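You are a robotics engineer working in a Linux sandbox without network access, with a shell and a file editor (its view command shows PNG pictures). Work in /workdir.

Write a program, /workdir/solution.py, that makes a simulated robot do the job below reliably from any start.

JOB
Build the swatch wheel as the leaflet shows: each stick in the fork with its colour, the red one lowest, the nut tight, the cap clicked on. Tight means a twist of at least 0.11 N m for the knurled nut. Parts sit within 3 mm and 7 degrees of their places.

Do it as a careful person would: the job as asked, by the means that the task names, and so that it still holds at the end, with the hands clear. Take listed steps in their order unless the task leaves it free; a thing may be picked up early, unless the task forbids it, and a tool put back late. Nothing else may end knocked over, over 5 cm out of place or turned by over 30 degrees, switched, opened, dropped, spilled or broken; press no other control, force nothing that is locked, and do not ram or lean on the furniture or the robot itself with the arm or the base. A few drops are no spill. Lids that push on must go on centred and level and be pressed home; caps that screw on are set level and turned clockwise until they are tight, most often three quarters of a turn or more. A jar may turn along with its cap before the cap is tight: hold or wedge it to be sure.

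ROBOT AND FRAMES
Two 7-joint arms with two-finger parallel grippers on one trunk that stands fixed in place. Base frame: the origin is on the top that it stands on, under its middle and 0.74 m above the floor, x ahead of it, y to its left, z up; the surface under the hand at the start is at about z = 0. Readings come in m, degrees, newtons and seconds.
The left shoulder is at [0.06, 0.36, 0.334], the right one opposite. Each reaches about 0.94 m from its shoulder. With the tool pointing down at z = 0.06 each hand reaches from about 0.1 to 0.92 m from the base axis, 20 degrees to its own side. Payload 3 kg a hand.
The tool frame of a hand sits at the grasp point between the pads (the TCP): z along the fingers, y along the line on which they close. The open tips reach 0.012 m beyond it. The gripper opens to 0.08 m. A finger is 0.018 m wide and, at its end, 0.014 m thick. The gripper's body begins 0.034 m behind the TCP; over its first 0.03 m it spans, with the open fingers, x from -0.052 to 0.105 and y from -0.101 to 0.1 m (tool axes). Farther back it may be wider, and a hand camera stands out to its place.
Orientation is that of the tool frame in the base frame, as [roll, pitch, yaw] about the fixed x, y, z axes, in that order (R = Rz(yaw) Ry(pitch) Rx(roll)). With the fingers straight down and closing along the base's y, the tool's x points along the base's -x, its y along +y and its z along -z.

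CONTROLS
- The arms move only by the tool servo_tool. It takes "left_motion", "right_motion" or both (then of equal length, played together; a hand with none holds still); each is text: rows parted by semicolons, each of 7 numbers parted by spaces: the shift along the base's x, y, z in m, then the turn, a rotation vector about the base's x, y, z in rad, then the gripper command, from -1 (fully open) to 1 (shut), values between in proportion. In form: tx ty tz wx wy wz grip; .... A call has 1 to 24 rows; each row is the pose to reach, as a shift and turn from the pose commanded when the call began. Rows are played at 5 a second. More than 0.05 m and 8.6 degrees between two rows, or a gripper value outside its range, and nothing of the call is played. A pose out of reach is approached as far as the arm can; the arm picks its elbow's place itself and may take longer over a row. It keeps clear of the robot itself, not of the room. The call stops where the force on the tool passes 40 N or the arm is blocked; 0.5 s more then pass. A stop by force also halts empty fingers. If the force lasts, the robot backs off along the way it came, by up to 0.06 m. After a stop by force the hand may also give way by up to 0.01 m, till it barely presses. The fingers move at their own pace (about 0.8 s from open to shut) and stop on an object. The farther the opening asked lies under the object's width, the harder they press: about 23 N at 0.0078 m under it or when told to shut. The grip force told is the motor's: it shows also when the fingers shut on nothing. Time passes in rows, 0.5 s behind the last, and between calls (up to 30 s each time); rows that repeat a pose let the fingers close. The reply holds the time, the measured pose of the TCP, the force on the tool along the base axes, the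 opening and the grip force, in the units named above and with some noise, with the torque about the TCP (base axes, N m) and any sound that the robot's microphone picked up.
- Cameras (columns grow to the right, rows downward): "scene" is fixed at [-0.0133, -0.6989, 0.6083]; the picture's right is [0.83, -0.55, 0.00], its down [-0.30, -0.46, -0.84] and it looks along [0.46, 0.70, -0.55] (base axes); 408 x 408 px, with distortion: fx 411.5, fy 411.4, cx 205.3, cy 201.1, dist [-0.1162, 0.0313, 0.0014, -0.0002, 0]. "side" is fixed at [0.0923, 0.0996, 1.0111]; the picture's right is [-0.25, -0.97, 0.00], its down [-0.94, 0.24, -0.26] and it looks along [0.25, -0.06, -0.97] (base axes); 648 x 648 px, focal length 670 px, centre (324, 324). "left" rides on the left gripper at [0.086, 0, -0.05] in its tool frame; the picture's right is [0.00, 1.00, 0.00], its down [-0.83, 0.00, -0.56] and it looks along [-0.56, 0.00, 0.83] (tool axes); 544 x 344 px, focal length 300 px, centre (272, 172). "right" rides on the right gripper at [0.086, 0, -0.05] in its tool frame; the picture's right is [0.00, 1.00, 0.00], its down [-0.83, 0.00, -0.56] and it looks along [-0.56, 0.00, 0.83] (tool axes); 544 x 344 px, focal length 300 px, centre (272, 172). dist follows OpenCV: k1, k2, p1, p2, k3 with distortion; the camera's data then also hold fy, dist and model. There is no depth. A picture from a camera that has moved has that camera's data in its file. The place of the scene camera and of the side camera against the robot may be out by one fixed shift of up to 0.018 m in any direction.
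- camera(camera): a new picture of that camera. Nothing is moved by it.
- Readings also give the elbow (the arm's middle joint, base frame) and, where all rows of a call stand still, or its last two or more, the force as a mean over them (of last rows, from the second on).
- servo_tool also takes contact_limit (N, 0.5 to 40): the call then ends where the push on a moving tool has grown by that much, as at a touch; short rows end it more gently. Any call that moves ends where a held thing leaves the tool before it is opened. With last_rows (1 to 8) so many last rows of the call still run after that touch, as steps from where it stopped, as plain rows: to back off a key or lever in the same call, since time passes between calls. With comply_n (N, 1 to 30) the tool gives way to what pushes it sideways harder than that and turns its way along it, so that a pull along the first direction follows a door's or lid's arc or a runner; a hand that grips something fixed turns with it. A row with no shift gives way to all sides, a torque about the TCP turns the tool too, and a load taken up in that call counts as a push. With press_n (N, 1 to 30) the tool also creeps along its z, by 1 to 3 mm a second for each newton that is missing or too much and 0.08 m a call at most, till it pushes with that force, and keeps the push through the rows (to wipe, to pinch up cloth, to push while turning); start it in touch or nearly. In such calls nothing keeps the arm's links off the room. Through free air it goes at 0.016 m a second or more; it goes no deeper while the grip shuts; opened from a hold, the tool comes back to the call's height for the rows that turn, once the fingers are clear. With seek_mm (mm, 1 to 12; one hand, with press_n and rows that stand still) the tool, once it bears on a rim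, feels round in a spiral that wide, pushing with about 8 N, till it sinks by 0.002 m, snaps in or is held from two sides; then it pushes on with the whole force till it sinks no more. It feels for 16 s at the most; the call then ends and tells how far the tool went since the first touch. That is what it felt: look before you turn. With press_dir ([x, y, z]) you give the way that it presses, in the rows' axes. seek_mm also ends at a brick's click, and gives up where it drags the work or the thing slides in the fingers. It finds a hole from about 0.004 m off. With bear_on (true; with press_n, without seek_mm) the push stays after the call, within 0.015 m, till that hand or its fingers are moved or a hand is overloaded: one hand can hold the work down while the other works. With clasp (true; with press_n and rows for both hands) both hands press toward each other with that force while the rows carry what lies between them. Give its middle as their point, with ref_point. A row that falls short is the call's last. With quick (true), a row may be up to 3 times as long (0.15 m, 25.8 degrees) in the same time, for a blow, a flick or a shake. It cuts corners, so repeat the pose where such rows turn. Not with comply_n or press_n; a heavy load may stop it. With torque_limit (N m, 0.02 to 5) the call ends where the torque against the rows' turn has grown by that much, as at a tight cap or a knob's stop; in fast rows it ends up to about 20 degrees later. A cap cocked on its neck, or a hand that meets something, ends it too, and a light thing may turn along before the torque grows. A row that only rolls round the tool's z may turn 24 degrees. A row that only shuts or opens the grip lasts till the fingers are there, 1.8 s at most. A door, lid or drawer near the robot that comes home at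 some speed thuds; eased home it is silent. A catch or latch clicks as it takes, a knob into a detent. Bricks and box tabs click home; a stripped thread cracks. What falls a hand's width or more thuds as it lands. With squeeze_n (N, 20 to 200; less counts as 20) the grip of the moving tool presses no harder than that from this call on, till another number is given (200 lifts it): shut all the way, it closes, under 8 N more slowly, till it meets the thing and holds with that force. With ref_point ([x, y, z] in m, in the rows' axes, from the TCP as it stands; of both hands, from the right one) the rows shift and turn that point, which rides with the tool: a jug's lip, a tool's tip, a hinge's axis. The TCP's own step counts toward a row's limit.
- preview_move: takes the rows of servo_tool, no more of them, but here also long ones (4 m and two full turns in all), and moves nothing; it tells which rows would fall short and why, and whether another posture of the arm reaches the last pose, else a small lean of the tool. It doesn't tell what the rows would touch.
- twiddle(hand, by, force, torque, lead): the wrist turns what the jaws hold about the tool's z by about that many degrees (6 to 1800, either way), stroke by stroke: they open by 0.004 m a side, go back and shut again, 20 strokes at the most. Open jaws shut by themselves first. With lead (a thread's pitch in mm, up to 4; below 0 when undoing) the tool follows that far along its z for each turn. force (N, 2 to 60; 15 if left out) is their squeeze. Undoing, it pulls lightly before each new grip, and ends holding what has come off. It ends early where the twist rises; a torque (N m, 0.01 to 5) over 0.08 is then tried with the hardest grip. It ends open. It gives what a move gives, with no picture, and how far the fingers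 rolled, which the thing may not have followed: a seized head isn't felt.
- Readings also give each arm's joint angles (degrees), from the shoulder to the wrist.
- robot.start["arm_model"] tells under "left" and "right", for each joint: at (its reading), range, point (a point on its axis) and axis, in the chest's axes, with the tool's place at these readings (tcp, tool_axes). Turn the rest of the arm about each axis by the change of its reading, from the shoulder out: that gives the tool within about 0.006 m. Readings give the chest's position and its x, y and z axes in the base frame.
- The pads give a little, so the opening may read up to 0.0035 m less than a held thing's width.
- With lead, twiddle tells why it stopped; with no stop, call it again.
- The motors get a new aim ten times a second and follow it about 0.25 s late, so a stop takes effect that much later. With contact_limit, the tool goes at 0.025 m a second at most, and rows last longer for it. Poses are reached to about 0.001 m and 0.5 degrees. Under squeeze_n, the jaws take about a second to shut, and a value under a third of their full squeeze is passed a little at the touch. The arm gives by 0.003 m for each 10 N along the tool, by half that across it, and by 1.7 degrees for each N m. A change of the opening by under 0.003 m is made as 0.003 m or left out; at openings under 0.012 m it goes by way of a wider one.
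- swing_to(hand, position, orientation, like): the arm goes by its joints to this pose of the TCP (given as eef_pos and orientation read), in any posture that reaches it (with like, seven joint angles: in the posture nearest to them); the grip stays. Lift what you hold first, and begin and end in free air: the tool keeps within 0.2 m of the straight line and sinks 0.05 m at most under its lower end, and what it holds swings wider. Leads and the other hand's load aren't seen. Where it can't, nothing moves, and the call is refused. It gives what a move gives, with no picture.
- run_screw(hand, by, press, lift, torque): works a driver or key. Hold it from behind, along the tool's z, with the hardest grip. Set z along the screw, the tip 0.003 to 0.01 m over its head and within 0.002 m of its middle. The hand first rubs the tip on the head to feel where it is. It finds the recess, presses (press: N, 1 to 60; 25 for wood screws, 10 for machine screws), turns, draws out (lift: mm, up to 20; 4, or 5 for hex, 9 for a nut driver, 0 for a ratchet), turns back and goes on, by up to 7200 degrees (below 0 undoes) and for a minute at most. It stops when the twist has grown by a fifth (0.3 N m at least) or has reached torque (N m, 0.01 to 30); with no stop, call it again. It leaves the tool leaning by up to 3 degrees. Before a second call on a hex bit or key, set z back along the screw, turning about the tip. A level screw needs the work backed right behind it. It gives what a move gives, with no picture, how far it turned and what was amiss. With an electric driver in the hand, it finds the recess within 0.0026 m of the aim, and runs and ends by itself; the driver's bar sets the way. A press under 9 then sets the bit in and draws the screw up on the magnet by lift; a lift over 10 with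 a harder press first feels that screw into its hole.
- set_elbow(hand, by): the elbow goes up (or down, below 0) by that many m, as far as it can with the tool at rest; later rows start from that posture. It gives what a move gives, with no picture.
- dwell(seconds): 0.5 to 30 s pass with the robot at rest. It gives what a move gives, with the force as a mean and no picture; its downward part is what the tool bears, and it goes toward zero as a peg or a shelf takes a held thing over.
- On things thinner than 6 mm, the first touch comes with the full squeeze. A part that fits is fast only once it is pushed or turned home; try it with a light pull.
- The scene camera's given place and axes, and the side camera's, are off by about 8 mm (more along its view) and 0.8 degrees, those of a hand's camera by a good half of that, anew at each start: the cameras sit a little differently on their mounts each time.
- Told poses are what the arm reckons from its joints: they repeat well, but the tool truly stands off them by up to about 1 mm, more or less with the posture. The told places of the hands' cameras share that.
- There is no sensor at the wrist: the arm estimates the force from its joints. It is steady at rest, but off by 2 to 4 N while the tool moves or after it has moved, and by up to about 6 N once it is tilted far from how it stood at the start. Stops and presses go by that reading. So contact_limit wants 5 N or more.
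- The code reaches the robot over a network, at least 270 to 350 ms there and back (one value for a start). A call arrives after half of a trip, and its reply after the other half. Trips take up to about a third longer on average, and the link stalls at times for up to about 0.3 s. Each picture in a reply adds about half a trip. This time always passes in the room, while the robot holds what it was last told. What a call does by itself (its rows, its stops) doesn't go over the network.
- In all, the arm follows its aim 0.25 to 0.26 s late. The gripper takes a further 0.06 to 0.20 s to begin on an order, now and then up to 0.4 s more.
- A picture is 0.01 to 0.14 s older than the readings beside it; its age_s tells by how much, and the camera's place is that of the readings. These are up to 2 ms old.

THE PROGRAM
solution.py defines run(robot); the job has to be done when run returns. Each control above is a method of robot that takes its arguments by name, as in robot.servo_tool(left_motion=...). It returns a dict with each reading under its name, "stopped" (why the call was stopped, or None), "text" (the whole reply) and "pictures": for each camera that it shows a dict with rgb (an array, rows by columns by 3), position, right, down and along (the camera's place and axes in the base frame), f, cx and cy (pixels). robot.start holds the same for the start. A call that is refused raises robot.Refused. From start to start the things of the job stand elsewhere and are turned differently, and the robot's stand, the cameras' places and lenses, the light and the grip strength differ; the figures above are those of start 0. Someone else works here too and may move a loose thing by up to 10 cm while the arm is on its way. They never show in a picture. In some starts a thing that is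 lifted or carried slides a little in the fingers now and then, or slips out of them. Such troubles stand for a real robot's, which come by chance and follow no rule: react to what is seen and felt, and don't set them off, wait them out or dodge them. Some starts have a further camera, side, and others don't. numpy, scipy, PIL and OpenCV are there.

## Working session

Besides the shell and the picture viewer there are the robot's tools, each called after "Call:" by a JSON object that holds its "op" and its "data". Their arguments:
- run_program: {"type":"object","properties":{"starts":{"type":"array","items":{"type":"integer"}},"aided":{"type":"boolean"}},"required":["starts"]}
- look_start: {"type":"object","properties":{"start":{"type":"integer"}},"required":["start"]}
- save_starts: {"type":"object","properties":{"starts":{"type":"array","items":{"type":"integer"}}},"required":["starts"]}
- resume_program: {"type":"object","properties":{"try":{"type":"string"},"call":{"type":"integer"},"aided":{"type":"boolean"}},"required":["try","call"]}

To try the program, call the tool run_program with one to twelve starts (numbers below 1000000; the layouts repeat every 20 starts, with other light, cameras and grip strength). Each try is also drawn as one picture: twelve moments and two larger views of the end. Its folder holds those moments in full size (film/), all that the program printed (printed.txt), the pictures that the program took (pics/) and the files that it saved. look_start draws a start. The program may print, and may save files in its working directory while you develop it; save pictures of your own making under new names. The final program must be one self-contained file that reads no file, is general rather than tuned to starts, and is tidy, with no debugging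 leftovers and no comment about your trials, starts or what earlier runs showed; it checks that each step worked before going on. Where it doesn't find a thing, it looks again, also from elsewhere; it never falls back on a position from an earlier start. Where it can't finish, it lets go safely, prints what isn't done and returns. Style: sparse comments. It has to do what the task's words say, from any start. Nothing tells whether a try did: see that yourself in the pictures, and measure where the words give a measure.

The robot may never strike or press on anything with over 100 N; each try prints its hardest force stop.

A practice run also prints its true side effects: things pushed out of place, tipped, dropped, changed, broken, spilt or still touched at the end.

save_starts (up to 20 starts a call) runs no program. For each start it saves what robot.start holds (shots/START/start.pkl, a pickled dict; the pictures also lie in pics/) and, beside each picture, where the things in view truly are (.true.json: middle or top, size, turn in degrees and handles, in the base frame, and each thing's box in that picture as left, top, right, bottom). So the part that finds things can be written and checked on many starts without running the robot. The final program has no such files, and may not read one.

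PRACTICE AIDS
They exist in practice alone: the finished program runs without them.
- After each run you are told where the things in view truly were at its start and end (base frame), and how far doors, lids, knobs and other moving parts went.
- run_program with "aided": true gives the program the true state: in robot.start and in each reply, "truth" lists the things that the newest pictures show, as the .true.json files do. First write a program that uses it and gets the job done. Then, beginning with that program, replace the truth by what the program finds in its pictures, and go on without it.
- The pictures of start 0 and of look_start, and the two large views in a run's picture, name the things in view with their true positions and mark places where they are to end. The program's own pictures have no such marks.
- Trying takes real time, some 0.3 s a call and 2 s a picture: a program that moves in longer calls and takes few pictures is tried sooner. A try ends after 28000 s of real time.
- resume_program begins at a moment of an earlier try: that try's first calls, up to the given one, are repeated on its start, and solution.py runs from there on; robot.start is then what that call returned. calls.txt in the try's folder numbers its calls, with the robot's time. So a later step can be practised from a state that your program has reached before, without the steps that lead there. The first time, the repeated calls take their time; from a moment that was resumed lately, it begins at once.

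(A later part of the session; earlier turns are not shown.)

```bash
cd /workdir; cat src/5_look.py src/6_plan.py
```

```text
VANTAGES = [(0.33, 0.33, 30), (0.30, 0.05, 30), (0.22, 0.22, 40), (0.42, 0.36, 22), (0.25, 0.42, 36), (0.42, 0.1, 22)]
CALIBRATION_VIEWS = [(0, 29, 0.36, 0), (0, 29, 0.2, 0.04), (-20, 0, 0.18, 0), (-90, 10, 0.19, 0), (-170, 0, 0.18, 0),
                     (-190, 20, 0.22, -0.04), (-190, 20, 0.38, 0.08)]


class Lookout:
    """Finds things with the hands' cameras and notes their places in the room."""

    def __init__(self, room):
        self.room, self.arms = room, room.arms
        self.doubted = set()  # what has to be looked at again before its pose is used

    def view_from(self, arm, eye, yaw, lean):
        """A list with the view from there, or an empty one if the arm cannot get there."""
        T = turn('z', yaw) @ pointing_down(lean)
        try:
            self.room.go(arm, shift(*(eye - apply(T, arm.mount[:3, 3]))) @ T)
        except Trouble:
            dbg('view left out')
            return []
        arm.move(opening=None if arm.holds else 0.08)
        return [arm.look()]

    def overviews(self, vantages=VANTAGES):
        for (x, y, lean), arm in itertools.product(vantages, self.arms):
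            yield from self.view_from(arm, np.array([x, y * arm.outward, 0.5]), 0, lean)

    def views_of(self, point, height, count, best_lean=28):
        """Views of a point from several sides, from about this height."""
        options, sides = [], []
        for arm, yaw, lean in itertools.product(self.arms, range(0, 360, 45), (28, 10, 45)):
            T = turn('z', yaw) @ pointing_down(lean)
            axis = (T @ arm.mount)[:3, 2]
            eye = point + axis * (height - point[2]) / axis[2]
            found = self.room.reach(arm, [shift(*(eye - apply(T, arm.mount[:3, 3]))) @ T], 0.08)
            if found and found[1] < 3 and not self.hidden(point, eye):
                options.append((found[1] + abs(lean - best_lean) / 30 + 0.3 * (arm is not self.room.last), arm, eye, yaw, lean))
        for cost, arm, eye, yaw, lean in sorted(options, key=lambda o: o[0]):
            if len(sides) < count and (cost < 2 or not sides) and all(abs(wrap(yaw - side)) > 60 for side in sides):
                for view in self.view_from(arm, eye, yaw, lean):
                    sides.append(yaw)
                    yield view

    def hidden(self, point, eye):
        return self.room.leaflet is not None and self.room.leaflet_gap(np.linspace(point, eye, 60)).min() < 0.008

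    def survey(self):
        room = self.room
        for arm in self.arms:
            arm.move(shift(-0.03, 0, 0.39 - arm.aim[2, 3]) @ arm.aim)
        views, more = [], self.overviews()
        for view in more:
            if not any(v.arm is view.arm for v in views):
                cast = np.median(view.rgb.reshape(-1, 3), 0) / TABLE_TINT
                view.arm.gains = (cast.mean() / cast).astype(np.float32)
            views.append(view)
            bases = [b for b in map(find_base, views[::-1]) if b is not None] if len(views) >= 4 else []
            if bases:
                break
        else:
            raise Trouble('the base is nowhere to be seen')
        room.base = placed((*bases[0][:2, 3], 0), yaw_of(bases[0]))
        room.leaflet = find_leaflet(views, room.base)
        for arm in self.arms[::-1]:
            self.calibrate(arm, views)
        room.leaflet = find_leaflet(views, room.base)
        dbg('leaflet', room.leaflet[:3, 3], yaw_of(room.leaflet))
        self.take_stock(views, more)

    def take_stock(self, views, more):
        """Finds the sticks and the parts in these views, with more of them while any is missing."""
        def add(view):
            sightings.extend((T, colour, length(view.eye - T[:3, 3])) for T, colour, _ in find_sticks(view))
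            self.name_sticks(sightings)

        def far_sticks():
            return np.array([apply(T, (0.055, 0, 0)) for T in room.loose_sticks()
                             if not any(T is s[0] and s[2] < 0.36 for s in sightings)])

        room, sightings = self.room, []
        for view in views:
            add(view)
        self.name_parts(views)
        for view in itertools.takewhile(lambda _: len(room.loose) < len(PARTS), more) if len(room.loose) < len(PARTS) else []:
            views.append(view)
            add(view)
            self.name_parts(views)
        for _ in range(3):
            far = far_sticks()
            for view in self.views_of(far[length(far - far[0]) < 0.21].mean(0), 0.28, 1) if len(far) else []:
                add(view)
        dbg('found', *['%s %s' % (c, (T[:3, 3] * 1e3).round()) for c, T in room.loose.items()])

    def calibrate(self, arm, far_views):
        """Works out where the camera truly sits on the hand, from views of the base."""
        told = arm.mount

        def misses(x):
            rows = [x[:3] / 0.01, x[3:6] / 0.015, x[8:9] / 0.0002]
            for tool, base in seen:
                error = inv(placed(x[6:9], x[9])) @ tool @ nudged(told, x) @ base
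                far = length(base[:3, 3]) ** 2
                rows += [error[:3, 3] / (0.0003 + far * np.array([0.003, 0.003, 0.008])),
                         rotvec(error) / (0.015, 0.015, 0.003)]
            return np.concatenate(rows)

        def close_views():
            for yaw, lean, height, aside in CALIBRATION_VIEWS:
                behind = height * np.tan(np.radians(29 - lean))
                eye = apply(placed(self.room.base[:3, 3], yaw * arm.outward), (-behind, aside * arm.outward, height))
                try:
                    yield self.view_from(arm, eye, yaw * arm.outward, lean)
                except Trouble as trouble:
                    print('A view is left out:', trouble)

        for _ in range(3):
            seen, arm.mount = [], told
            for view in itertools.chain([v for v in far_views if v.arm is arm], close_views()):
                base = find_base(view)
                if base is None and seen:
                    base, share = find_base_near(view, self.room.base, loose=True)
                    base = base if share > 0.7 else None
                if base is not None:
                    seen.append((view.tool, inv(view.camera) @ base))
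                    fit = least_squares(misses, np.r_[np.zeros(6), self.room.base[:3, 3], yaw_of(self.room.base)],
                                        loss='soft_l1', x_scale=[0.001] * 9 + [0.1])
                    arm.mount, self.room.base = nudged(told, fit.x), placed((*fit.x[6:8], 0), fit.x[9])
            if len(seen) >= 5:
                dbg('calibration', arm.side, fit.x[:9] * 1e3, '\n', fit.fun[7:].reshape(-1, 6))
                if abs(fit.fun[7:]).max() < 8:
                    arm.finger_margin = 6
                    return
            far_views = []
            self.seek_base()
        raise Trouble('the %s camera could not be calibrated' % arm.side)

    def seek_base(self):
        for view in self.overviews(VANTAGES[1:] + VANTAGES[:1]):
            base = find_base(view)
            if base is not None:
                self.room.base = placed((*base[:2, 3], 0), yaw_of(base))
                return
        raise Trouble('the base is nowhere to be seen')

    def name_sticks(self, sightings):
        """Gives each stick that is still loose the colour that fits it best."""
        room, groups = self.room, []
        for stick, colour, share in sorted(sightings, key=lambda s: -s[2]):
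            if not self.behind_leaflet(stick[:3, 3]) and apart(stick, room.base) > 0.006:
                near = [g for g in groups if length(apply(g[0], (0.055, 0, 0)) - apply(stick, (0.055, 0, 0))) < 0.014]
                if near:
                    near[0][1].append(colour_gaps(colour))
                else:
                    groups.append((stick, [colour_gaps(colour)]))
        if groups:
            gaps = np.minimum([np.min(g[1], 0) for g in groups], 0.6)[:, room.stack:]
            for i, j in zip(*linear_sum_assignment(gaps)):
                if gaps[i, j] < 0.45:
                    room.loose[ORDER[room.stack + j]] = groups[i][0]

    def behind_leaflet(self, point):
        if self.room.leaflet is None:
            return False
        x, y, _ = apply(inv(self.room.leaflet), point)
        return x > -0.005 and abs(y) < LEAFLET_W / 2 + 0.005

    def on_bare_top(self, view, point):
        room, line = self.room, np.linspace(point, view.eye, 120)
        sticks = [T for name, T in room.loose.items() if name in COLOURS]
        gap = min(room.wheel_gap(line).min(), room.sticks_gap(line, sticks).min() - 0.002,
                  room.racks_gap(line - (0, 0, 0.006)).min())
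        return (gap > 0.003 and not self.hidden(point, view.eye) and length(point[:2]) > 0.05 and
                -0.05 < point[0] < 0.72 and all(length(point[:2] - a.shoulder[:2]) > 0.095 for a in self.arms))

    def name_parts(self, views, kinds=tuple(PROFILES)):
        found = [f for view in views for f in find_parts(view, lambda point: self.on_bare_top(view, point))]
        for kind in kinds:
            same = [(share, T) for share, T, k in found if k == kind and share > 0.45]
            votes = [sum(s ** 2 for s, U in same if length(middle_of(kind, T) - middle_of(kind, U)) < 0.01) + share
                     for share, T in same]
            if same:
                self.room.loose[kind] = same[int(np.argmax(votes))][1]

    def search(self, name, point=None):
        """Looks for a thing round a point, then all over."""
        room, views, sightings = self.room, [], []
        room.loose.pop(name, None)
        for view in itertools.chain([] if point is None else self.views_of(point, 0.3), self.overviews()):
            views.append(view)
            if name in COLOURS:
                sightings += find_sticks(view) + find_sticks(view, TABLE_LEVEL)
                self.name_sticks(sightings)
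            else:
                self.name_parts(views, [name])
            if name in room.loose:
                dbg('search found', name, room.loose[name][:3, 3] * 1e3)
                return
        raise Trouble('the %s is nowhere to be seen' % title(name))

    def examine(self, kind):
        """Settles how a part rests, from close views of several sides."""
        views = list(self.views_of(middle_of(kind, self.room.loose[kind]), 0.14, 3))
        self.name_parts(views, [kind])
        point = middle_of(kind, self.room.loose[kind])
        guesses = [T for view in views for _, T in locate_part(view, kind, stances_of(kind, point))]
        fits = [[locate_part(view, kind, [T])[0] for view in views] for T in guesses]
        best = max(fits, key=lambda each: sum(quality for quality, _ in each), default=[(0, None)])
        quality, T = max(best, key=lambda f: f[0])
        dbg('examine', kind, T[:3, 3] * 1e3, T[:3, 2], np.array([np.mean([q for q, _ in f]) for f in fits]))
        if quality < 0.5:
            raise Trouble('the %s is not where it was' % kind)
        self.room.loose[kind] = self.examined = T

    def sight_base(self, view, sticks=()):
        """The base as this picture shows it, behind the placed sticks and these."""
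        sticks = self.room.placed_sticks() + list(sticks)
        base, share = fit_base(view, self.room.base, sticks)
        if share < 0.75:
            base, share = max((base, share), find_base_near(view, self.room.base, sticks), key=lambda f: f[1])
        dbg('base', base[:3, 3] * 1e3, np.degrees(rotvec(inv(self.room.base) @ base)), share)
        if share < 0.55:
            raise Trouble('the base is not where it was')
        self.room.base = placed((*base[:2, 3], 0), yaw_of(base))
        return base

    def sight(self, view, name):
        """Checks that a loose thing is where it was, and refines its pose."""
        guess = self.room.loose[name]
        if name in COLOURS:
            T, share = fit_stick(view, guess, (0.003, 0.003, 0.0005, 0.2, 0.2, 2), (8, 5, 3, 2, 1.5))
            dbg('stick', name, (inv(guess) @ T)[:3, 3] * 1e3, share, tip_colour(view, T))
        else:
            share, T = locate_part(view, name, [guess])[0]
            dbg('part', name, T[:3, 3] * 1e3, (T - guess)[:3, 3] * 1e3, share)
        if share < (0.7 if name in COLOURS else 0.45):
            raise Trouble('the %s is not where it was' % title(name))
        self.room.loose[name] = T

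    def sight_held(self, view, strict=True):
        """Updates the pose of what the hand holds, as it may have slid or tipped in the fingers."""
        def fit(start, spread, reaches):
            return fit_outline(view, lambda T: outline_from(apply(inv(T), view.eye)), start, spread, reaches)

        arm = view.arm
        name, guess = arm.holds, view.tool @ arm.held
        if name in COLOURS:
            outline_from, pads = partial(stick_outline, tip=False), apply(arm.held, (inv(arm.held)[0, 3], 0, 0))
            firm, free = (0.0003, 0.001, 0.0002, 0.5, 0.3, 1), (0.003, 0.001, 0.002, 1, 3, 1)
            slides = grid(np.arange(-20, 21) * 0.001, (-0.002, 0, 0.002), np.arange(-24, 25, 1.5))
        else:
            outline_from, pads = partial(part_outline, name), middle_of(name, arm.held)
            firm, free = (0.0003, 0.0005, 0.0002, 0.1, 0.2, 0.01), (0.002, 0.0005, 0.002, 0.3, 5, 0.01)
            slides = grid(np.arange(-14, 15) * 0.0006, np.arange(-3, 8) * 0.001, np.arange(-24, 25, 6))
        outline = outline_from(apply(inv(guess), view.eye))
        outline = outline[view.colours(apply(guess, outline[:, :3]))[1] & (outline[:, 0] < 0.025)]
        poses = [view.tool @ shift(*(pads + (x, 0, z))) @ turn('y', a) @ shift(*-pads) @ arm.held for x, z, a in slides]
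        scores = outline_scores(view, outline, poses) - 0.05 * length(slides / (0.02, 0.008, 24))
        T, share = fit(guess, firm, (4, 3, 2, 1.5))
        slid, slid_share = fit(poses[scores.argmax()], free, (4, 3, 2, 1.5))
        dbg('held', name, *[v for U, s in ((T, share), (slid, slid_share)) for v in ((inv(guess) @ U)[:3, 3] * 1e3, np.degrees(rotvec(inv(guess) @ U)), s)])
        off = length((inv(guess) @ T)[[0, 2], 3]) > 0.001
        if slid_share > max(0.55, share + (-0.05 if off else 0.15)):
            dbg('>> slid', name)
            T, share = slid, slid_share
        elif not strict:
            return
        if share < 0.4:
            raise Trouble('the %s is not in the fingers as it was' % title(name))
        arm.held = inv(view.tool) @ T
Grasp = namedtuple('Grasp', 'cost pose lean width shallow')  # pose: of the tool, in the thing's footing
Plan = namedtuple('Plan', 'cost arm grasp pick goal place')  # pick, place: postures above both ends


def opening_for(width):
    return 0.019 if width < 0.015 else width + 0.014


def footing(name, T):
    """The frame in which grasps are given: a stick's own, or a level one under a part."""
    if name in COLOURS:
        return T
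    x, y, z = middle_of(name, T)
    if is_upright(T):
        return shift(x, y, T[2, 3])
    return placed((x, y, z - RADIUS[name]), np.degrees(np.arctan2(T[1, 2], T[0, 2])))


def stick_grasp(at, lean, reverse=False, shallow=False):
    """A shallow grasp is for a stick that lies on something: the fingertips rest on that too."""
    pose = shift(at) @ turn('z', 180 * reverse) @ pointing_down(lean) @ shift(z=-0.008)
    if shallow:
        pose = shift(z=-lowest(pose, fingertips(0))) @ pose
    cost = 0.08 * abs(lean) * (1 + 3 * shallow) + 0.5 * (at != 0.04) + 0.5 * reverse + 1.5 * shallow
    return Grasp(cost, pose, lean, STICK_W if at else 2 * RING_R, shallow)


def part_grasp(width, yaw, lean=0):
    pose = turn('z', yaw) @ pointing_down(lean)
    return Grasp(0.04 * abs(lean), shift(z=0.002 - lowest(pose, fingertips(0))) @ pose, lean, width, False)


def threading_poses(base, k, held):
    """The tool's poses with stick k high over the pin, and as low as the fingers can go."""
    drop = max(0.0, -lowest(inv(held), fingertips(STICK_W))) + 0.0005
    return [base @ placed((0, 0, z), fork_yaw(k)) @ inv(held) for z in (0.115, seat(k)[2, 3] + drop)]


class Planner:
    """Chooses arms, grasps and free places."""

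    def __init__(self, room):
        self.room, self.failures = room, Counter()

    def best(self, name, grasps, sequel):
        """The easiest plan; sequel(arm, grasp, held) gives the (cost, pose, posture) of its other end."""
        room, best = self.room, None
        thing = room.loose[name]
        options = [(grasp.cost + 0.1 * (arm is not room.last) + 1.5 * self.failures[name, arm.side, grasp.lean], arm, grasp)
                   for grasp in grasps for arm in room.arms]
        for cost, arm, grasp in sorted(options, key=lambda o: o[0]):
            if best and best.cost < cost + 0.15:
                break
            T = footing(name, thing) @ grasp.pose
            pick = room.reach(arm, [above(T), T], opening_for(grasp.width), name)
            if pick and (not best or cost + pick[1] < best.cost):
                place = sequel(arm, grasp, inv(T) @ thing)
                if place and (not best or cost + max(pick[1], place[0]) < best.cost):
                    best = Plan(cost + max(pick[1], place[0]), arm, grasp, pick[0], *place[1:])
        return best

    def fitting(self, name):
        """A plan to take a thing to the pin when its turn comes, or None."""
        room, stack = self.room, self.room.stack
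        room.stack = ORDER.index(name) if name in COLOURS else 0 if name == 'collar' else len(ORDER)
        try:
            return self.threading(name) if name in COLOURS else self.centring(name)
        finally:
            room.stack = stack

    def threading(self, name):
        def sequel(arm, grasp, held):
            poses = threading_poses(room.base, room.stack, held)
            found = room.reach(arm, poses, 0.016, name)
            return found and (found[1], poses[0], found[0])

        room = self.room
        way_up = apply(room.loose[name], points_of(name)) + (0, 0, 0.01)
        if room.sticks_gap(way_up, room.placed_sticks()).min() < 0.003:
            return None
        grasps = [stick_grasp(at, lean, False, shallow) for at in (0.04, 0.03, 0.048)
                  for lean, shallow in ((0, False), (10, False), (20, False), (30, False), (36, False), (0, True))]
        return self.best(name, grasps, sequel)

    def centring(self, name):
        def sequel(arm, grasp, held):
            if (arm, grasp.lean) not in hubs:
                hubs[arm, grasp.lean] = self.over_hub(name, arm, grasp.lean)
            return hubs[arm, grasp.lean]

        hubs, leans = {}, (0, 15) if name in ('collar', 'washer') else [0]
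        if is_upright(self.room.loose[name]):
            return self.best(name, [part_grasp(2 * RADIUS[name], *g) for g in itertools.product(range(0, 360, 20), leans)], sequel)

    def over_hub(self, name, arm, lean):
        options = []
        for yaw in (0, -30, -60, -90, -120, -150, 30, 60):
            T = shift(*self.room.base[:2, 3], 0.11) @ part_grasp(0, yaw * arm.outward, lean).pose
            rolls = np.linspace(0, STROKE, 4) if name == 'nut' else [0]
            found = self.room.reach(arm, [T] + [shift(z=-0.058) @ T @ turn('z', roll) for roll in rolls], 0.04, name)
            if found:
                options.append((found[1] + 0.002 * abs(yaw), T, found[0]))
        return min(options, key=lambda o: o[0], default=None)

    def standing(self, name, sequel=None):
        """A plan to tip a lying part up until it falls on its underside."""
        def upright(arm, grasp, held):
            return self.setting_down(name, arm, held, grasp._replace(lean=-24 if grasp.lean > 0 else 48))

        grasps = [part_grasp(2 * RADIUS[name], yaw, lean) for yaw, lean in ((0, 44), (180, -22))]
        return self.best(name, [g._replace(pose=shift(0.002) @ g.pose, cost=0) for g in grasps], sequel or upright)

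    def moving(self, name):
        """A plan to put a thing where it is easier to take."""
        def sequel(arm, grasp, held):
            return self.setting_down(name, arm, held, grasp)

        leans = (0, 15, 30, 40, 50, -15, -24)
        if name in COLOURS:
            return self.best(name, [stick_grasp(*g) for g in itertools.product(
                (0.04, 0.03, 0.05, 0.06, 0.0), leans, (False, True), (False, True))], sequel)
        if is_upright(self.room.loose[name]):
            ways = [(2 * RADIUS[name], yaw) for yaw in range(0, 360, 10)]
        else:
            ways = [(HEIGHT[name] if yaw % 180 else 2 * RADIUS[name], yaw) for yaw in range(0, 360, 90)]
        return self.best(name, [part_grasp(*way, lean) for way in ways for lean in leans], sequel)

    def free_gap(self, name, P):
        room = self.room
        return np.min([room.things_gap(P, name), room.leaflet_gap(P) - 0.03, length(P[:, :2] - room.base[:2, 3]) - TIP_END,
                       room.robot_gap(room.last, np.c_[P, np.zeros(len(P))]) - 0.04], 0)

    def setting_down(self, name, arm, held, grasp):
        """Where this arm can lay down what it holds, so that it is easy to take again: (cost, pose, posture)."""
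        room = self.room
        points = grid(np.arange(0.15, 0.6, 0.03), np.arange(-0.42, 0.43, 0.03), [0])
        gaps = self.free_gap(name, points)
        near = length(points[:, :2] - arm.shoulder[:2])
        start = room.loose[name] if name in room.loose else arm.pose
        merit = (3 * np.minimum(gaps, 0.07) - 0.3 * length(points[:, :2] - start[:2, 3]) -
                 abs(near - np.clip(near, 0.33, 0.55)) - (gaps < 0.03))
        body = apply(held, points_of(name))
        for i, yaw in itertools.product(np.argsort(-merit)[:40], (0, 45, -45, 90, -90, 135, -135, 180)):
            T = turn('z', yaw) @ pointing_down(grasp.lean)
            middle = apply(T, body).mean(0)
            T = shift(*(points[i, :2] - middle[:2]), 0.0006 - lowest(T, np.vstack([body, fingertips(0)]))) @ T
            if self.free_gap(name, apply(T, body) * (1, 1, 0)).min() > 0.018:
                found = room.reach(arm, [above(T), T], opening_for(grasp.width), name)
                if found and found[1] < 2 and self.is_handy(name, at_rest(name, T @ held)):
                    return found[1], T, found[0]
        return None

    def is_handy(self, name, T):
        loose, self.room.loose = self.room.loose, {**self.room.loose, name: T}
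        failures, self.failures = self.failures, Counter()
        try:
            if name in PROFILES and not is_upright(T):
                plan = self.standing(name, lambda arm, grasp, held: (0, None, None))
            else:
                plan = self.fitting(name)
            return plan is not None and plan.cost < plan.grasp.cost + 1.5
        finally:
            self.room.loose, self.failures = loose, failures
```

```bash
cd /workdir; cat src/7_job.py; cat dev/build.sh dev/tail.py; ls dev
```

```text
class Job:
    def __init__(self, robot):
        self.robot = robot
        self.room = Room([Arm(robot, 'left'), Arm(robot, 'right')])
        self.lookout, self.planner = Lookout(self.room), Planner(self.room)
        self.subject, self.done = None, []

    # Taking and letting go

    def take(self, name, plan):
        def at_thing():
            return footing(name, room.loose[name]) @ grasp.pose

        room, arm, grasp = self.room, plan.arm, plan.grasp
        dbg('PLAN', name, arm.side, round(plan.cost, 2), 'lean', grasp.lean, grasp.pose[:3, 3] * 1e3, plan.pick, plan.place)
        self.subject = name, arm.side, grasp.lean
        room.go(arm, above(at_thing()), plan.pick)
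        arm.move(opening=opening_for(grasp.width), rest=2)
        self.lookout.sight(arm.look(), name)
        arm.go_on(above(at_thing(), 0.025))
        self.lookout.sight(arm.look(), name)
        arm.go_on(at_thing(), contact_limit=8)
        if grasp.shallow:
            arm.move(arm.aim @ shift(z=0.0025), contact_limit=8)
        arm.move(opening=0.0)
        if not -0.0045 < arm.width - grasp.width < 0.003:
            raise Trouble('the fingers missed the %s' % title(name))
        thing = room.loose.pop(name)
        arm.holds, arm.held, arm.grasp = name, inv(arm.pose) @ thing, grasp
        arm.held[1, 3] -= apply(arm.held, (grasp.pose[0, 3], 0, 0) if name in COLOURS else (0, 0, HEIGHT[name] / 2))[1]
        arm.move(shift(z=0.02) @ arm.aim, step=0.01, rest=0)
        arm.move(above(arm.aim, 0.08))
        self.check_held(arm)

    def check_held(self, arm):
        if arm.width < 0.004:
            raise Trouble('the %s slipped out of the fingers' % title(arm.holds))

    def carry(self, arm, T, joints):
        self.room.go(arm, T, joints)
        arm.move()
        self.check_held(arm)

    def release(self, arm, gap=0.008):
        arm.move(opening=arm.width + gap)
        arm.holds = None

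    def set_down(self, arm, T, joints):
        name = arm.holds
        self.carry(arm, above(T), joints)
        arm.go_on(above(T, 0.01))
        arm.move(T, contact_limit=8)
        self.check_held(arm)
        self.room.loose[name] = at_rest(name, arm.pose @ arm.held)
        self.release(arm, 0.014)
        arm.move(above(arm.aim))

    def make_ready(self, name):
        """Moves a thing, or stands it up, until there is a plan to fit it. Gives that plan."""
        room = self.room
        if name not in room.loose:
            self.lookout.search(name)
        for _ in range(5):
            if name == 'cap' and room.loose[name] is not self.lookout.examined:
                self.lookout.examine(name)
            plan = self.planner.fitting(name)
            if plan and plan.cost < 5:
                return plan
            lies = name in PROFILES and not is_upright(room.loose[name])
            move = lies and self.planner.standing(name) or self.planner.moving(name)
            if not move or (plan and plan.cost < move.cost + 3):
                break
            self.take(name, move)
            self.set_down(move.arm, move.goal, move.place)
        if not plan:
            raise Trouble('the %s cannot be reached' % title(name))
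        return plan

    def leave_pin(self, arm, gap=0.008):
        """Lets go, rises, and gives a view of the wheel."""
        self.release(arm, gap)
        arm.move(shift(z=0.125 - arm.aim[2, 3]) @ arm.aim)
        return arm.look()

    # Sticks

    def thread_stick(self, k, arm):
        def over_pin(z, ahead):
            return base @ placed((0, 0, z), fork_yaw(k)) @ shift(ahead) @ inv(arm.held)

        eye = apply(inv(arm.held), arm.mount[:3, 3])
        ahead = max(0.0, 0.045 + 0.07 * eye[0] / eye[2])
        for attempt, offset in enumerate((0, 0, 0.0009, -0.0009, 0.0016, -0.0016)):
            if attempt:
                arm.go_on(threading_poses(self.room.base, k, arm.held)[0])
            view = arm.look()
            self.lookout.sight_held(view, strict=False)
            base = self.lookout.sight_base(view, [arm.pose @ arm.held])
            arm.go_on(over_pin(PIN_TOP + 0.007, ahead), rest=2)
            self.lookout.sight_held(arm.look())
            arm.go_on(over_pin(PIN_TOP + 0.003, offset))
            dbg('hover', (inv(base) @ arm.pose @ arm.held)[:3, 3] * 1e3)
            stopped = arm.move(over_pin(PIN_TOP - 0.005, offset), step=0.002, contact_limit=6)
            self.check_held(arm)
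            if self.ring_is_on(arm) and not stopped:
                break
            arm.move(shift(z=0.012) @ arm.aim, rest=0)
        else:
            raise Trouble('the stick does not go on the pin')
        arm.move(threading_poses(base, k, arm.held)[1], contact_limit=8)

    def ring_is_on(self, arm):
        """Whether the ring has come down with the hand, rather than being held up by the pin."""
        view, pivot = arm.look(), inv(arm.held)[0, 3]
        stick, changes = view.tool @ arm.held, grid(np.arange(-2, 16, 0.5), np.arange(-15, 16) * 0.001)
        poses = [stick @ shift(pivot) @ turn('y', angle) @ shift(slide - pivot) for angle, slide in changes]
        outline = stick_outline(apply(inv(stick), view.eye), tip=False)
        scores = outline_scores(view, outline[outline[:, 0] < 0.02], poses)
        same = (changes[:, 0] < 4) & (abs(changes[:, 1]) < 0.0015)
        dbg('tipped', changes[scores.argmax()] * (1, 1e3), scores[same].max(), scores[~same].max())
        return scores[same].max() > scores.max() - 0.05

    def stick_is_seated(self, k, view):
        """Whether the stick lies in its fork. Its ring may still hang on the pin: the washer takes it down."""
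        place = self.lookout.sight_base(view, [self.room.base @ seat(k)]) @ seat(k)
        lifts = grid(np.arange(0, 0.04, 0.0015), np.arange(0, 0.016, 0.0015), (-1.4, -0.7, 0, 0.7, 1.4))
        poses = [place @ placed((0, 0, ring), yaw) @ spin((0, (ring - fork) / FORK_R, 0)) for ring, fork, yaw in lifts]
        scores = outline_scores(view, stick_outline(apply(inv(place), view.eye)), poses)
        home = scores[lifts[:, 1] < 0.005].max()
        dbg('seated', lifts[scores.argmax()] * [1e3, 1e3, 1], home, scores.max())
        return home > max(0.4, scores.max() - 0.05)

    def add_stick(self, colour):
        k, plan = ORDER.index(colour), self.make_ready(colour)
        self.take(colour, plan)
        self.carry(plan.arm, threading_poses(self.room.base, k, plan.arm.held)[0], plan.place)
        self.thread_stick(k, plan.arm)
        if not self.stick_is_seated(k, self.leave_pin(plan.arm, 0.006)):
            print('not seated', colour)
        self.room.stack += 1

    # Round parts

    def put_on_pin(self, kind, level):
        """Takes a part down the pin, to that level or until it bears on something. Gives the arm."""
        def at(z):
            return hub @ shift(z=z) @ inv(arm.held)

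        def is_on():
            self.check_held(arm)
            return (inv(hub) @ arm.pose @ arm.held)[2, 3] < PIN_TOP - 0.004

        plan = self.make_ready(kind)
        arm = plan.arm
        self.take(kind, plan)
        arm.held = shift(*arm.held[:3, 3]) @ inv(pointing_down(plan.grasp.lean))
        self.carry(arm, plan.goal, plan.place)
        for attempt in range(4):
            view = arm.look()
            base = self.lookout.sight_base(view)
            self.lookout.sight_held(view, strict=False)
            hub = base @ turn('z', yaw_of(plan.goal) + 180 - yaw_of(base))
            arm.go_on(at(PIN_TOP + 0.005), rest=2)
            self.lookout.sight_held(arm.look())
            arm.go_on(at(PIN_TOP + 0.002))
            arm.move(at(PIN_TOP - 0.005), step=0.002, contact_limit=6)
            if attempt and not is_on():
                arm.move(press_n=5, press_dir=[0, 0, -1], seek_mm=1 + attempt, rest=4)
            dbg('entry', (inv(hub) @ arm.pose @ arm.held)[:3, 3] * 1e3)
            if is_on():
                break
            arm.go_on(at(0.11))
        else:
            raise Trouble('the %s does not go on the pin' % kind)
        for _ in range(3):
            before = arm.aim[2, 3]
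            if not arm.move(at(level), step=0.004, contact_limit=8) or before - arm.aim[2, 3] < 0.001:
                break
        dbg('down', (inv(hub) @ arm.pose @ arm.held)[:3, 3] * 1e3)
        return arm

    def height_on_pin(self, kind, view):
        height, share = part_on_pin(view, kind, self.lookout.sight_base(view))
        dbg('on pin', kind, height * 1e3, share)
        if share < 0.4:
            raise Trouble('the %s is not on the pin' % kind)
        return height

    def add_ring(self, kind):
        arm = self.put_on_pin(kind, max(0.034, HOME_LEVEL[kind] + 0.001))
        if self.height_on_pin(kind, self.leave_pin(arm)) > HOME_LEVEL[kind] + 0.003:
            print('not home', kind)

    def add_nut(self, kind):
        arm = self.put_on_pin(kind, THREAD_START - 0.001)
        grip = placed((0, 0, 0.014), yaw_of(arm.aim) + 180) @ pointing_down()
        arm.holds, height, stops = None, THREAD_START, 0
        for _ in range(40):
            to_go = (height - HOME_LEVEL[kind]) / PITCH * 360
            stops = stops + 1 if arm.twiddle(np.clip(to_go - 60, 50, STROKE)) else 0
            arm.go_on(shift(*self.room.base[:2, 3], height) @ grip, rest=2)
            height = self.height_on_pin(kind, arm.look())
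            arm.go_on(shift(*self.room.base[:2, 3], height) @ grip)
            if stops >= 2 and height < HOME_LEVEL[kind] + 0.0007:
                break
        else:
            raise Trouble('the nut does not get tight')
        self.leave_pin(arm, 0)

    def add_cap(self, kind):
        arm = self.put_on_pin(kind, HOME_LEVEL[kind])
        clicked = arm.heard_snap()
        height = self.height_on_pin(kind, self.leave_pin(arm))
        self.press_cap(arm, height, clicked)

    def press_cap(self, arm, height, clicked):
        top = placed((*self.room.base[:2, 3], height + HEIGHT['cap'] + FINGER_TIP), yaw_of(arm.aim) + 180) @ pointing_down()
        for force, step in ((24, 0.001), (37, 0.001), (40, 0.005)):
            if clicked:
                break
            arm.go_on(shift(z=0.004) @ top, opening=0.0, rest=4)
            arm.move(shift(z=-0.0005) @ top, contact_limit=6)
            arm.move(shift(z=-0.019) @ top, step=step, contact_limit=force)
            clicked = arm.heard_snap()
            dbg('press', force, clicked)
        arm.go_on(shift(z=0.02) @ top, opening=0.03)
        height = self.height_on_pin('cap', arm.look())
        if not clicked:
            print('no click', height)

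    # The whole job

    def empty_hand(self):
        """Lays down what the hand still holds. Gives the place where it was last."""
        arm = self.room.last
        point = arm.pose[:3, 3] * (1, 1, 0)
        if arm.holds and arm.width > 0.004:
            arm.rise()
            place = self.planner.setting_down(arm.holds, arm, arm.held, arm.grasp)
            if not place:
                raise Trouble('there is no free place for the %s' % title(arm.holds))
            self.set_down(arm, *place[1:])
        elif arm.opening == 0:
            self.release(arm, 0.01)
        arm.holds = None
        return point

    def attempt(self, label, name, step, tries):
        for attempt in range(tries):
            try:
                if attempt:
                    self.planner.failures[self.subject] += 1
                    point = self.empty_hand()
                    if name:
                        self.lookout.search(name, self.room.loose[name][:3, 3] if name in self.room.loose else point)
                step(name)
                return True
            except (Trouble, self.robot.Refused) as trouble:
                print('Setback:', trouble)
        return False

    def steps(self):
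        adders = [self.add_ring] + [self.add_stick] * len(ORDER) + [self.add_ring, self.add_nut, self.add_cap]
        return ([('survey', None, lambda _: self.lookout.survey(), 3)] +
                [('ready ' + name, name, self.make_ready, 3) for name in PARTS] +
                [(name, name, add, 6) for name, add in zip(PARTS, adders)])

    def build(self):
        for step in self.steps():
            if not self.attempt(*step) and not step[0].startswith('ready'):
                print('Not done from', step[0])
                break
        self.attempt('end', None, lambda _: [self.empty_hand()] + [self.room.park(arm) for arm in self.room.arms], 3)


def run(robot):
    Job(robot).build()
#!/bin/bash
# build.sh [final | RUN SNAPNAME]   (prints the try and call for resume_program)
cd /workdir
if [ "$1" = final ]; then cat src/[1-8]*.py | grep -vE '^\s*(dbg(_view)?|snap)\(' > solution.py
else cat src/[1-8]*.py $EXTRA > solution.py
  if [ -n "$1" ]; then D=$(ls -d /workdir/runs/$1* | head -1); echo "REPLAY = ('$D/log.pkl', '$2')" >> solution.py
    python3 -c "
import pickle,re
L=pickle.load(open('$D/log.pkl','rb')); n=L['snaps']['$2'][0]
print('$D'.split('/')[-1],'call',n,'refused before:',sum(isinstance(c[2],str) for c in L['calls'][:n]),'of',len(L['calls']),'calls.txt lines',len(open('$D/calls.txt').readlines()))"
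  else echo "REPLAY = None" >> solution.py; fi
  cat dev/tail.py >> solution.py
fi
python3 -m py_compile solution.py && wc -l solution.py


import pickle, sys, time, traceback
np.set_printoptions(precision=2, suppress=True, linewidth=200)
LOG = dict(calls=[], views=[])
import io
DBG = io.StringIO()
_print = print
def print(*a, **k):
    if not k: _print('[%d] >>' % len(LOG['calls']), *a, file=DBG)
    _print(*a, **k)
def dbg(*a):
    print('[%d]' % len(LOG['calls']), *[round(v, 4) if isinstance(v, float) else v for v in a], file=DBG)
def dbg_view(v):
    f = sys._getframe(2)
    LOG['views'].append(dict(call=len(LOG['calls']) - 1, side=v.arm.side, tool=v.tool, width=v.width, mount=v.arm.mount, gains=v.arm.gains, tag='%s:%d' % (f.f_code.co_name, f.f_lineno)))
    dbg('view', len(LOG['views']) - 1, f.f_code.co_name)
class Recorder:
    def __init__(s, robot, start):
        s.robot, s.Refused, s.start = robot, robot.Refused, start
        LOG['start'] = start
    def __getattr__(s, name):
        def call(**kw):
            try: r = getattr(s.robot, name)(**kw)
            except s.Refused as e: r = str(e)
            LOG['calls'].append((name, kw, r))
            if isinstance(r, str): raise s.Refused(r)
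            return r
        return call
class _P(pickle.Pickler):
    def persistent_id(s, o):
        if isinstance(o, Recorder): return 'robot'
        if isinstance(o, type) and o.__name__ in ('Job', 'Arm', 'Room', 'View', 'Lookout', 'Planner', 'Grasp', 'Plan'): return o.__name__
    def reducer_override(s, o):
        if type(o).__name__ in ('Job', 'Arm', 'Room', 'View', 'Lookout', 'Planner'): return object.__new__, (type(o),), o.__dict__
        return NotImplemented
def freeze(job):
    f = io.BytesIO(); _P(f).dump(job); return f.getvalue()
def thaw(data, robot):
    class U(pickle.Unpickler):
        def persistent_load(s, p): return robot if p == 'robot' else globals()[p]
    return U(io.BytesIO(data)).load()
LOG['snaps'] = {}
def snap(job, name):
    LOG['snaps'][name] = (len(LOG['calls']), len(LOG['views']), freeze(job)); dbg('==== STEP', name)
_attempt, _steps, _init = Job.attempt, Job.steps, Job.__init__
def attempt(self, name, *a):
    snap(self, name); return _attempt(self, name, *a)
Job.attempt = attempt
_run = run
def run(robot):
    old = pickle.load(open(REPLAY[0], 'rb')) if REPLAY else None
    rec = Recorder(robot, old['start'] if old else robot.start)
    if old:
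        n, nv, data = old['snaps'][REPLAY[1]]
        LOG['calls'], LOG['views'] = old['calls'][:n], old['views'][:nv]
        def init(self, robot):
            _init(self, robot); other = thaw(data, robot)
            for a, b in list(zip(self.room.arms, other.room.arms)) + [(getattr(self, n), getattr(other, n)) for n in ('room', 'lookout', 'planner')]:
                for k, v in a.__dict__.items(): b.__dict__.setdefault(k, v)
            self.__dict__.update(other.__dict__)
        def steps(self):
            S = _steps(self); names = [s[0] for s in S]
            return S[names.index(REPLAY[1]):] if REPLAY[1] in names else [(REPLAY[1], None, lambda _: resumed(self), 1)]
        Job.__init__, Job.steps = init, steps
    try: _run(rec)
    except Exception: print(traceback.format_exc()[-600:])
    finally:
        pickle.dump(LOG, open('log.pkl', 'wb')); open('dbg.txt', 'w').write(DBG.getvalue())
        print('calls', len(LOG['calls']), 'views', len(LOG['views']), 'cpu', round(time.process_time()))
ba1.pkl
ba1.py
build.sh
collect.py
data.py
ed.py
geo.py
held.pkl
lib0.py
lib1.py
mont.py
off.py
replay.py
showlog.py
src_v1
src_v2
src_v3
summ.py
t1.py
t10.py
t11.py
t12.py
t13.py
t14.py
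t15.py
t16.py
t17.py
t18.py
t19.py
t2.py
t20.py
t21.py
t22.py
t23.py
t3.py
t30.py
t31.py
t32.py
t33.py
t4.py
t5.py
t6.py
t7.py
t8.py
t9.py
tail.py
thr.py
world.pkl
x1.py
x2.py
x3.py
```

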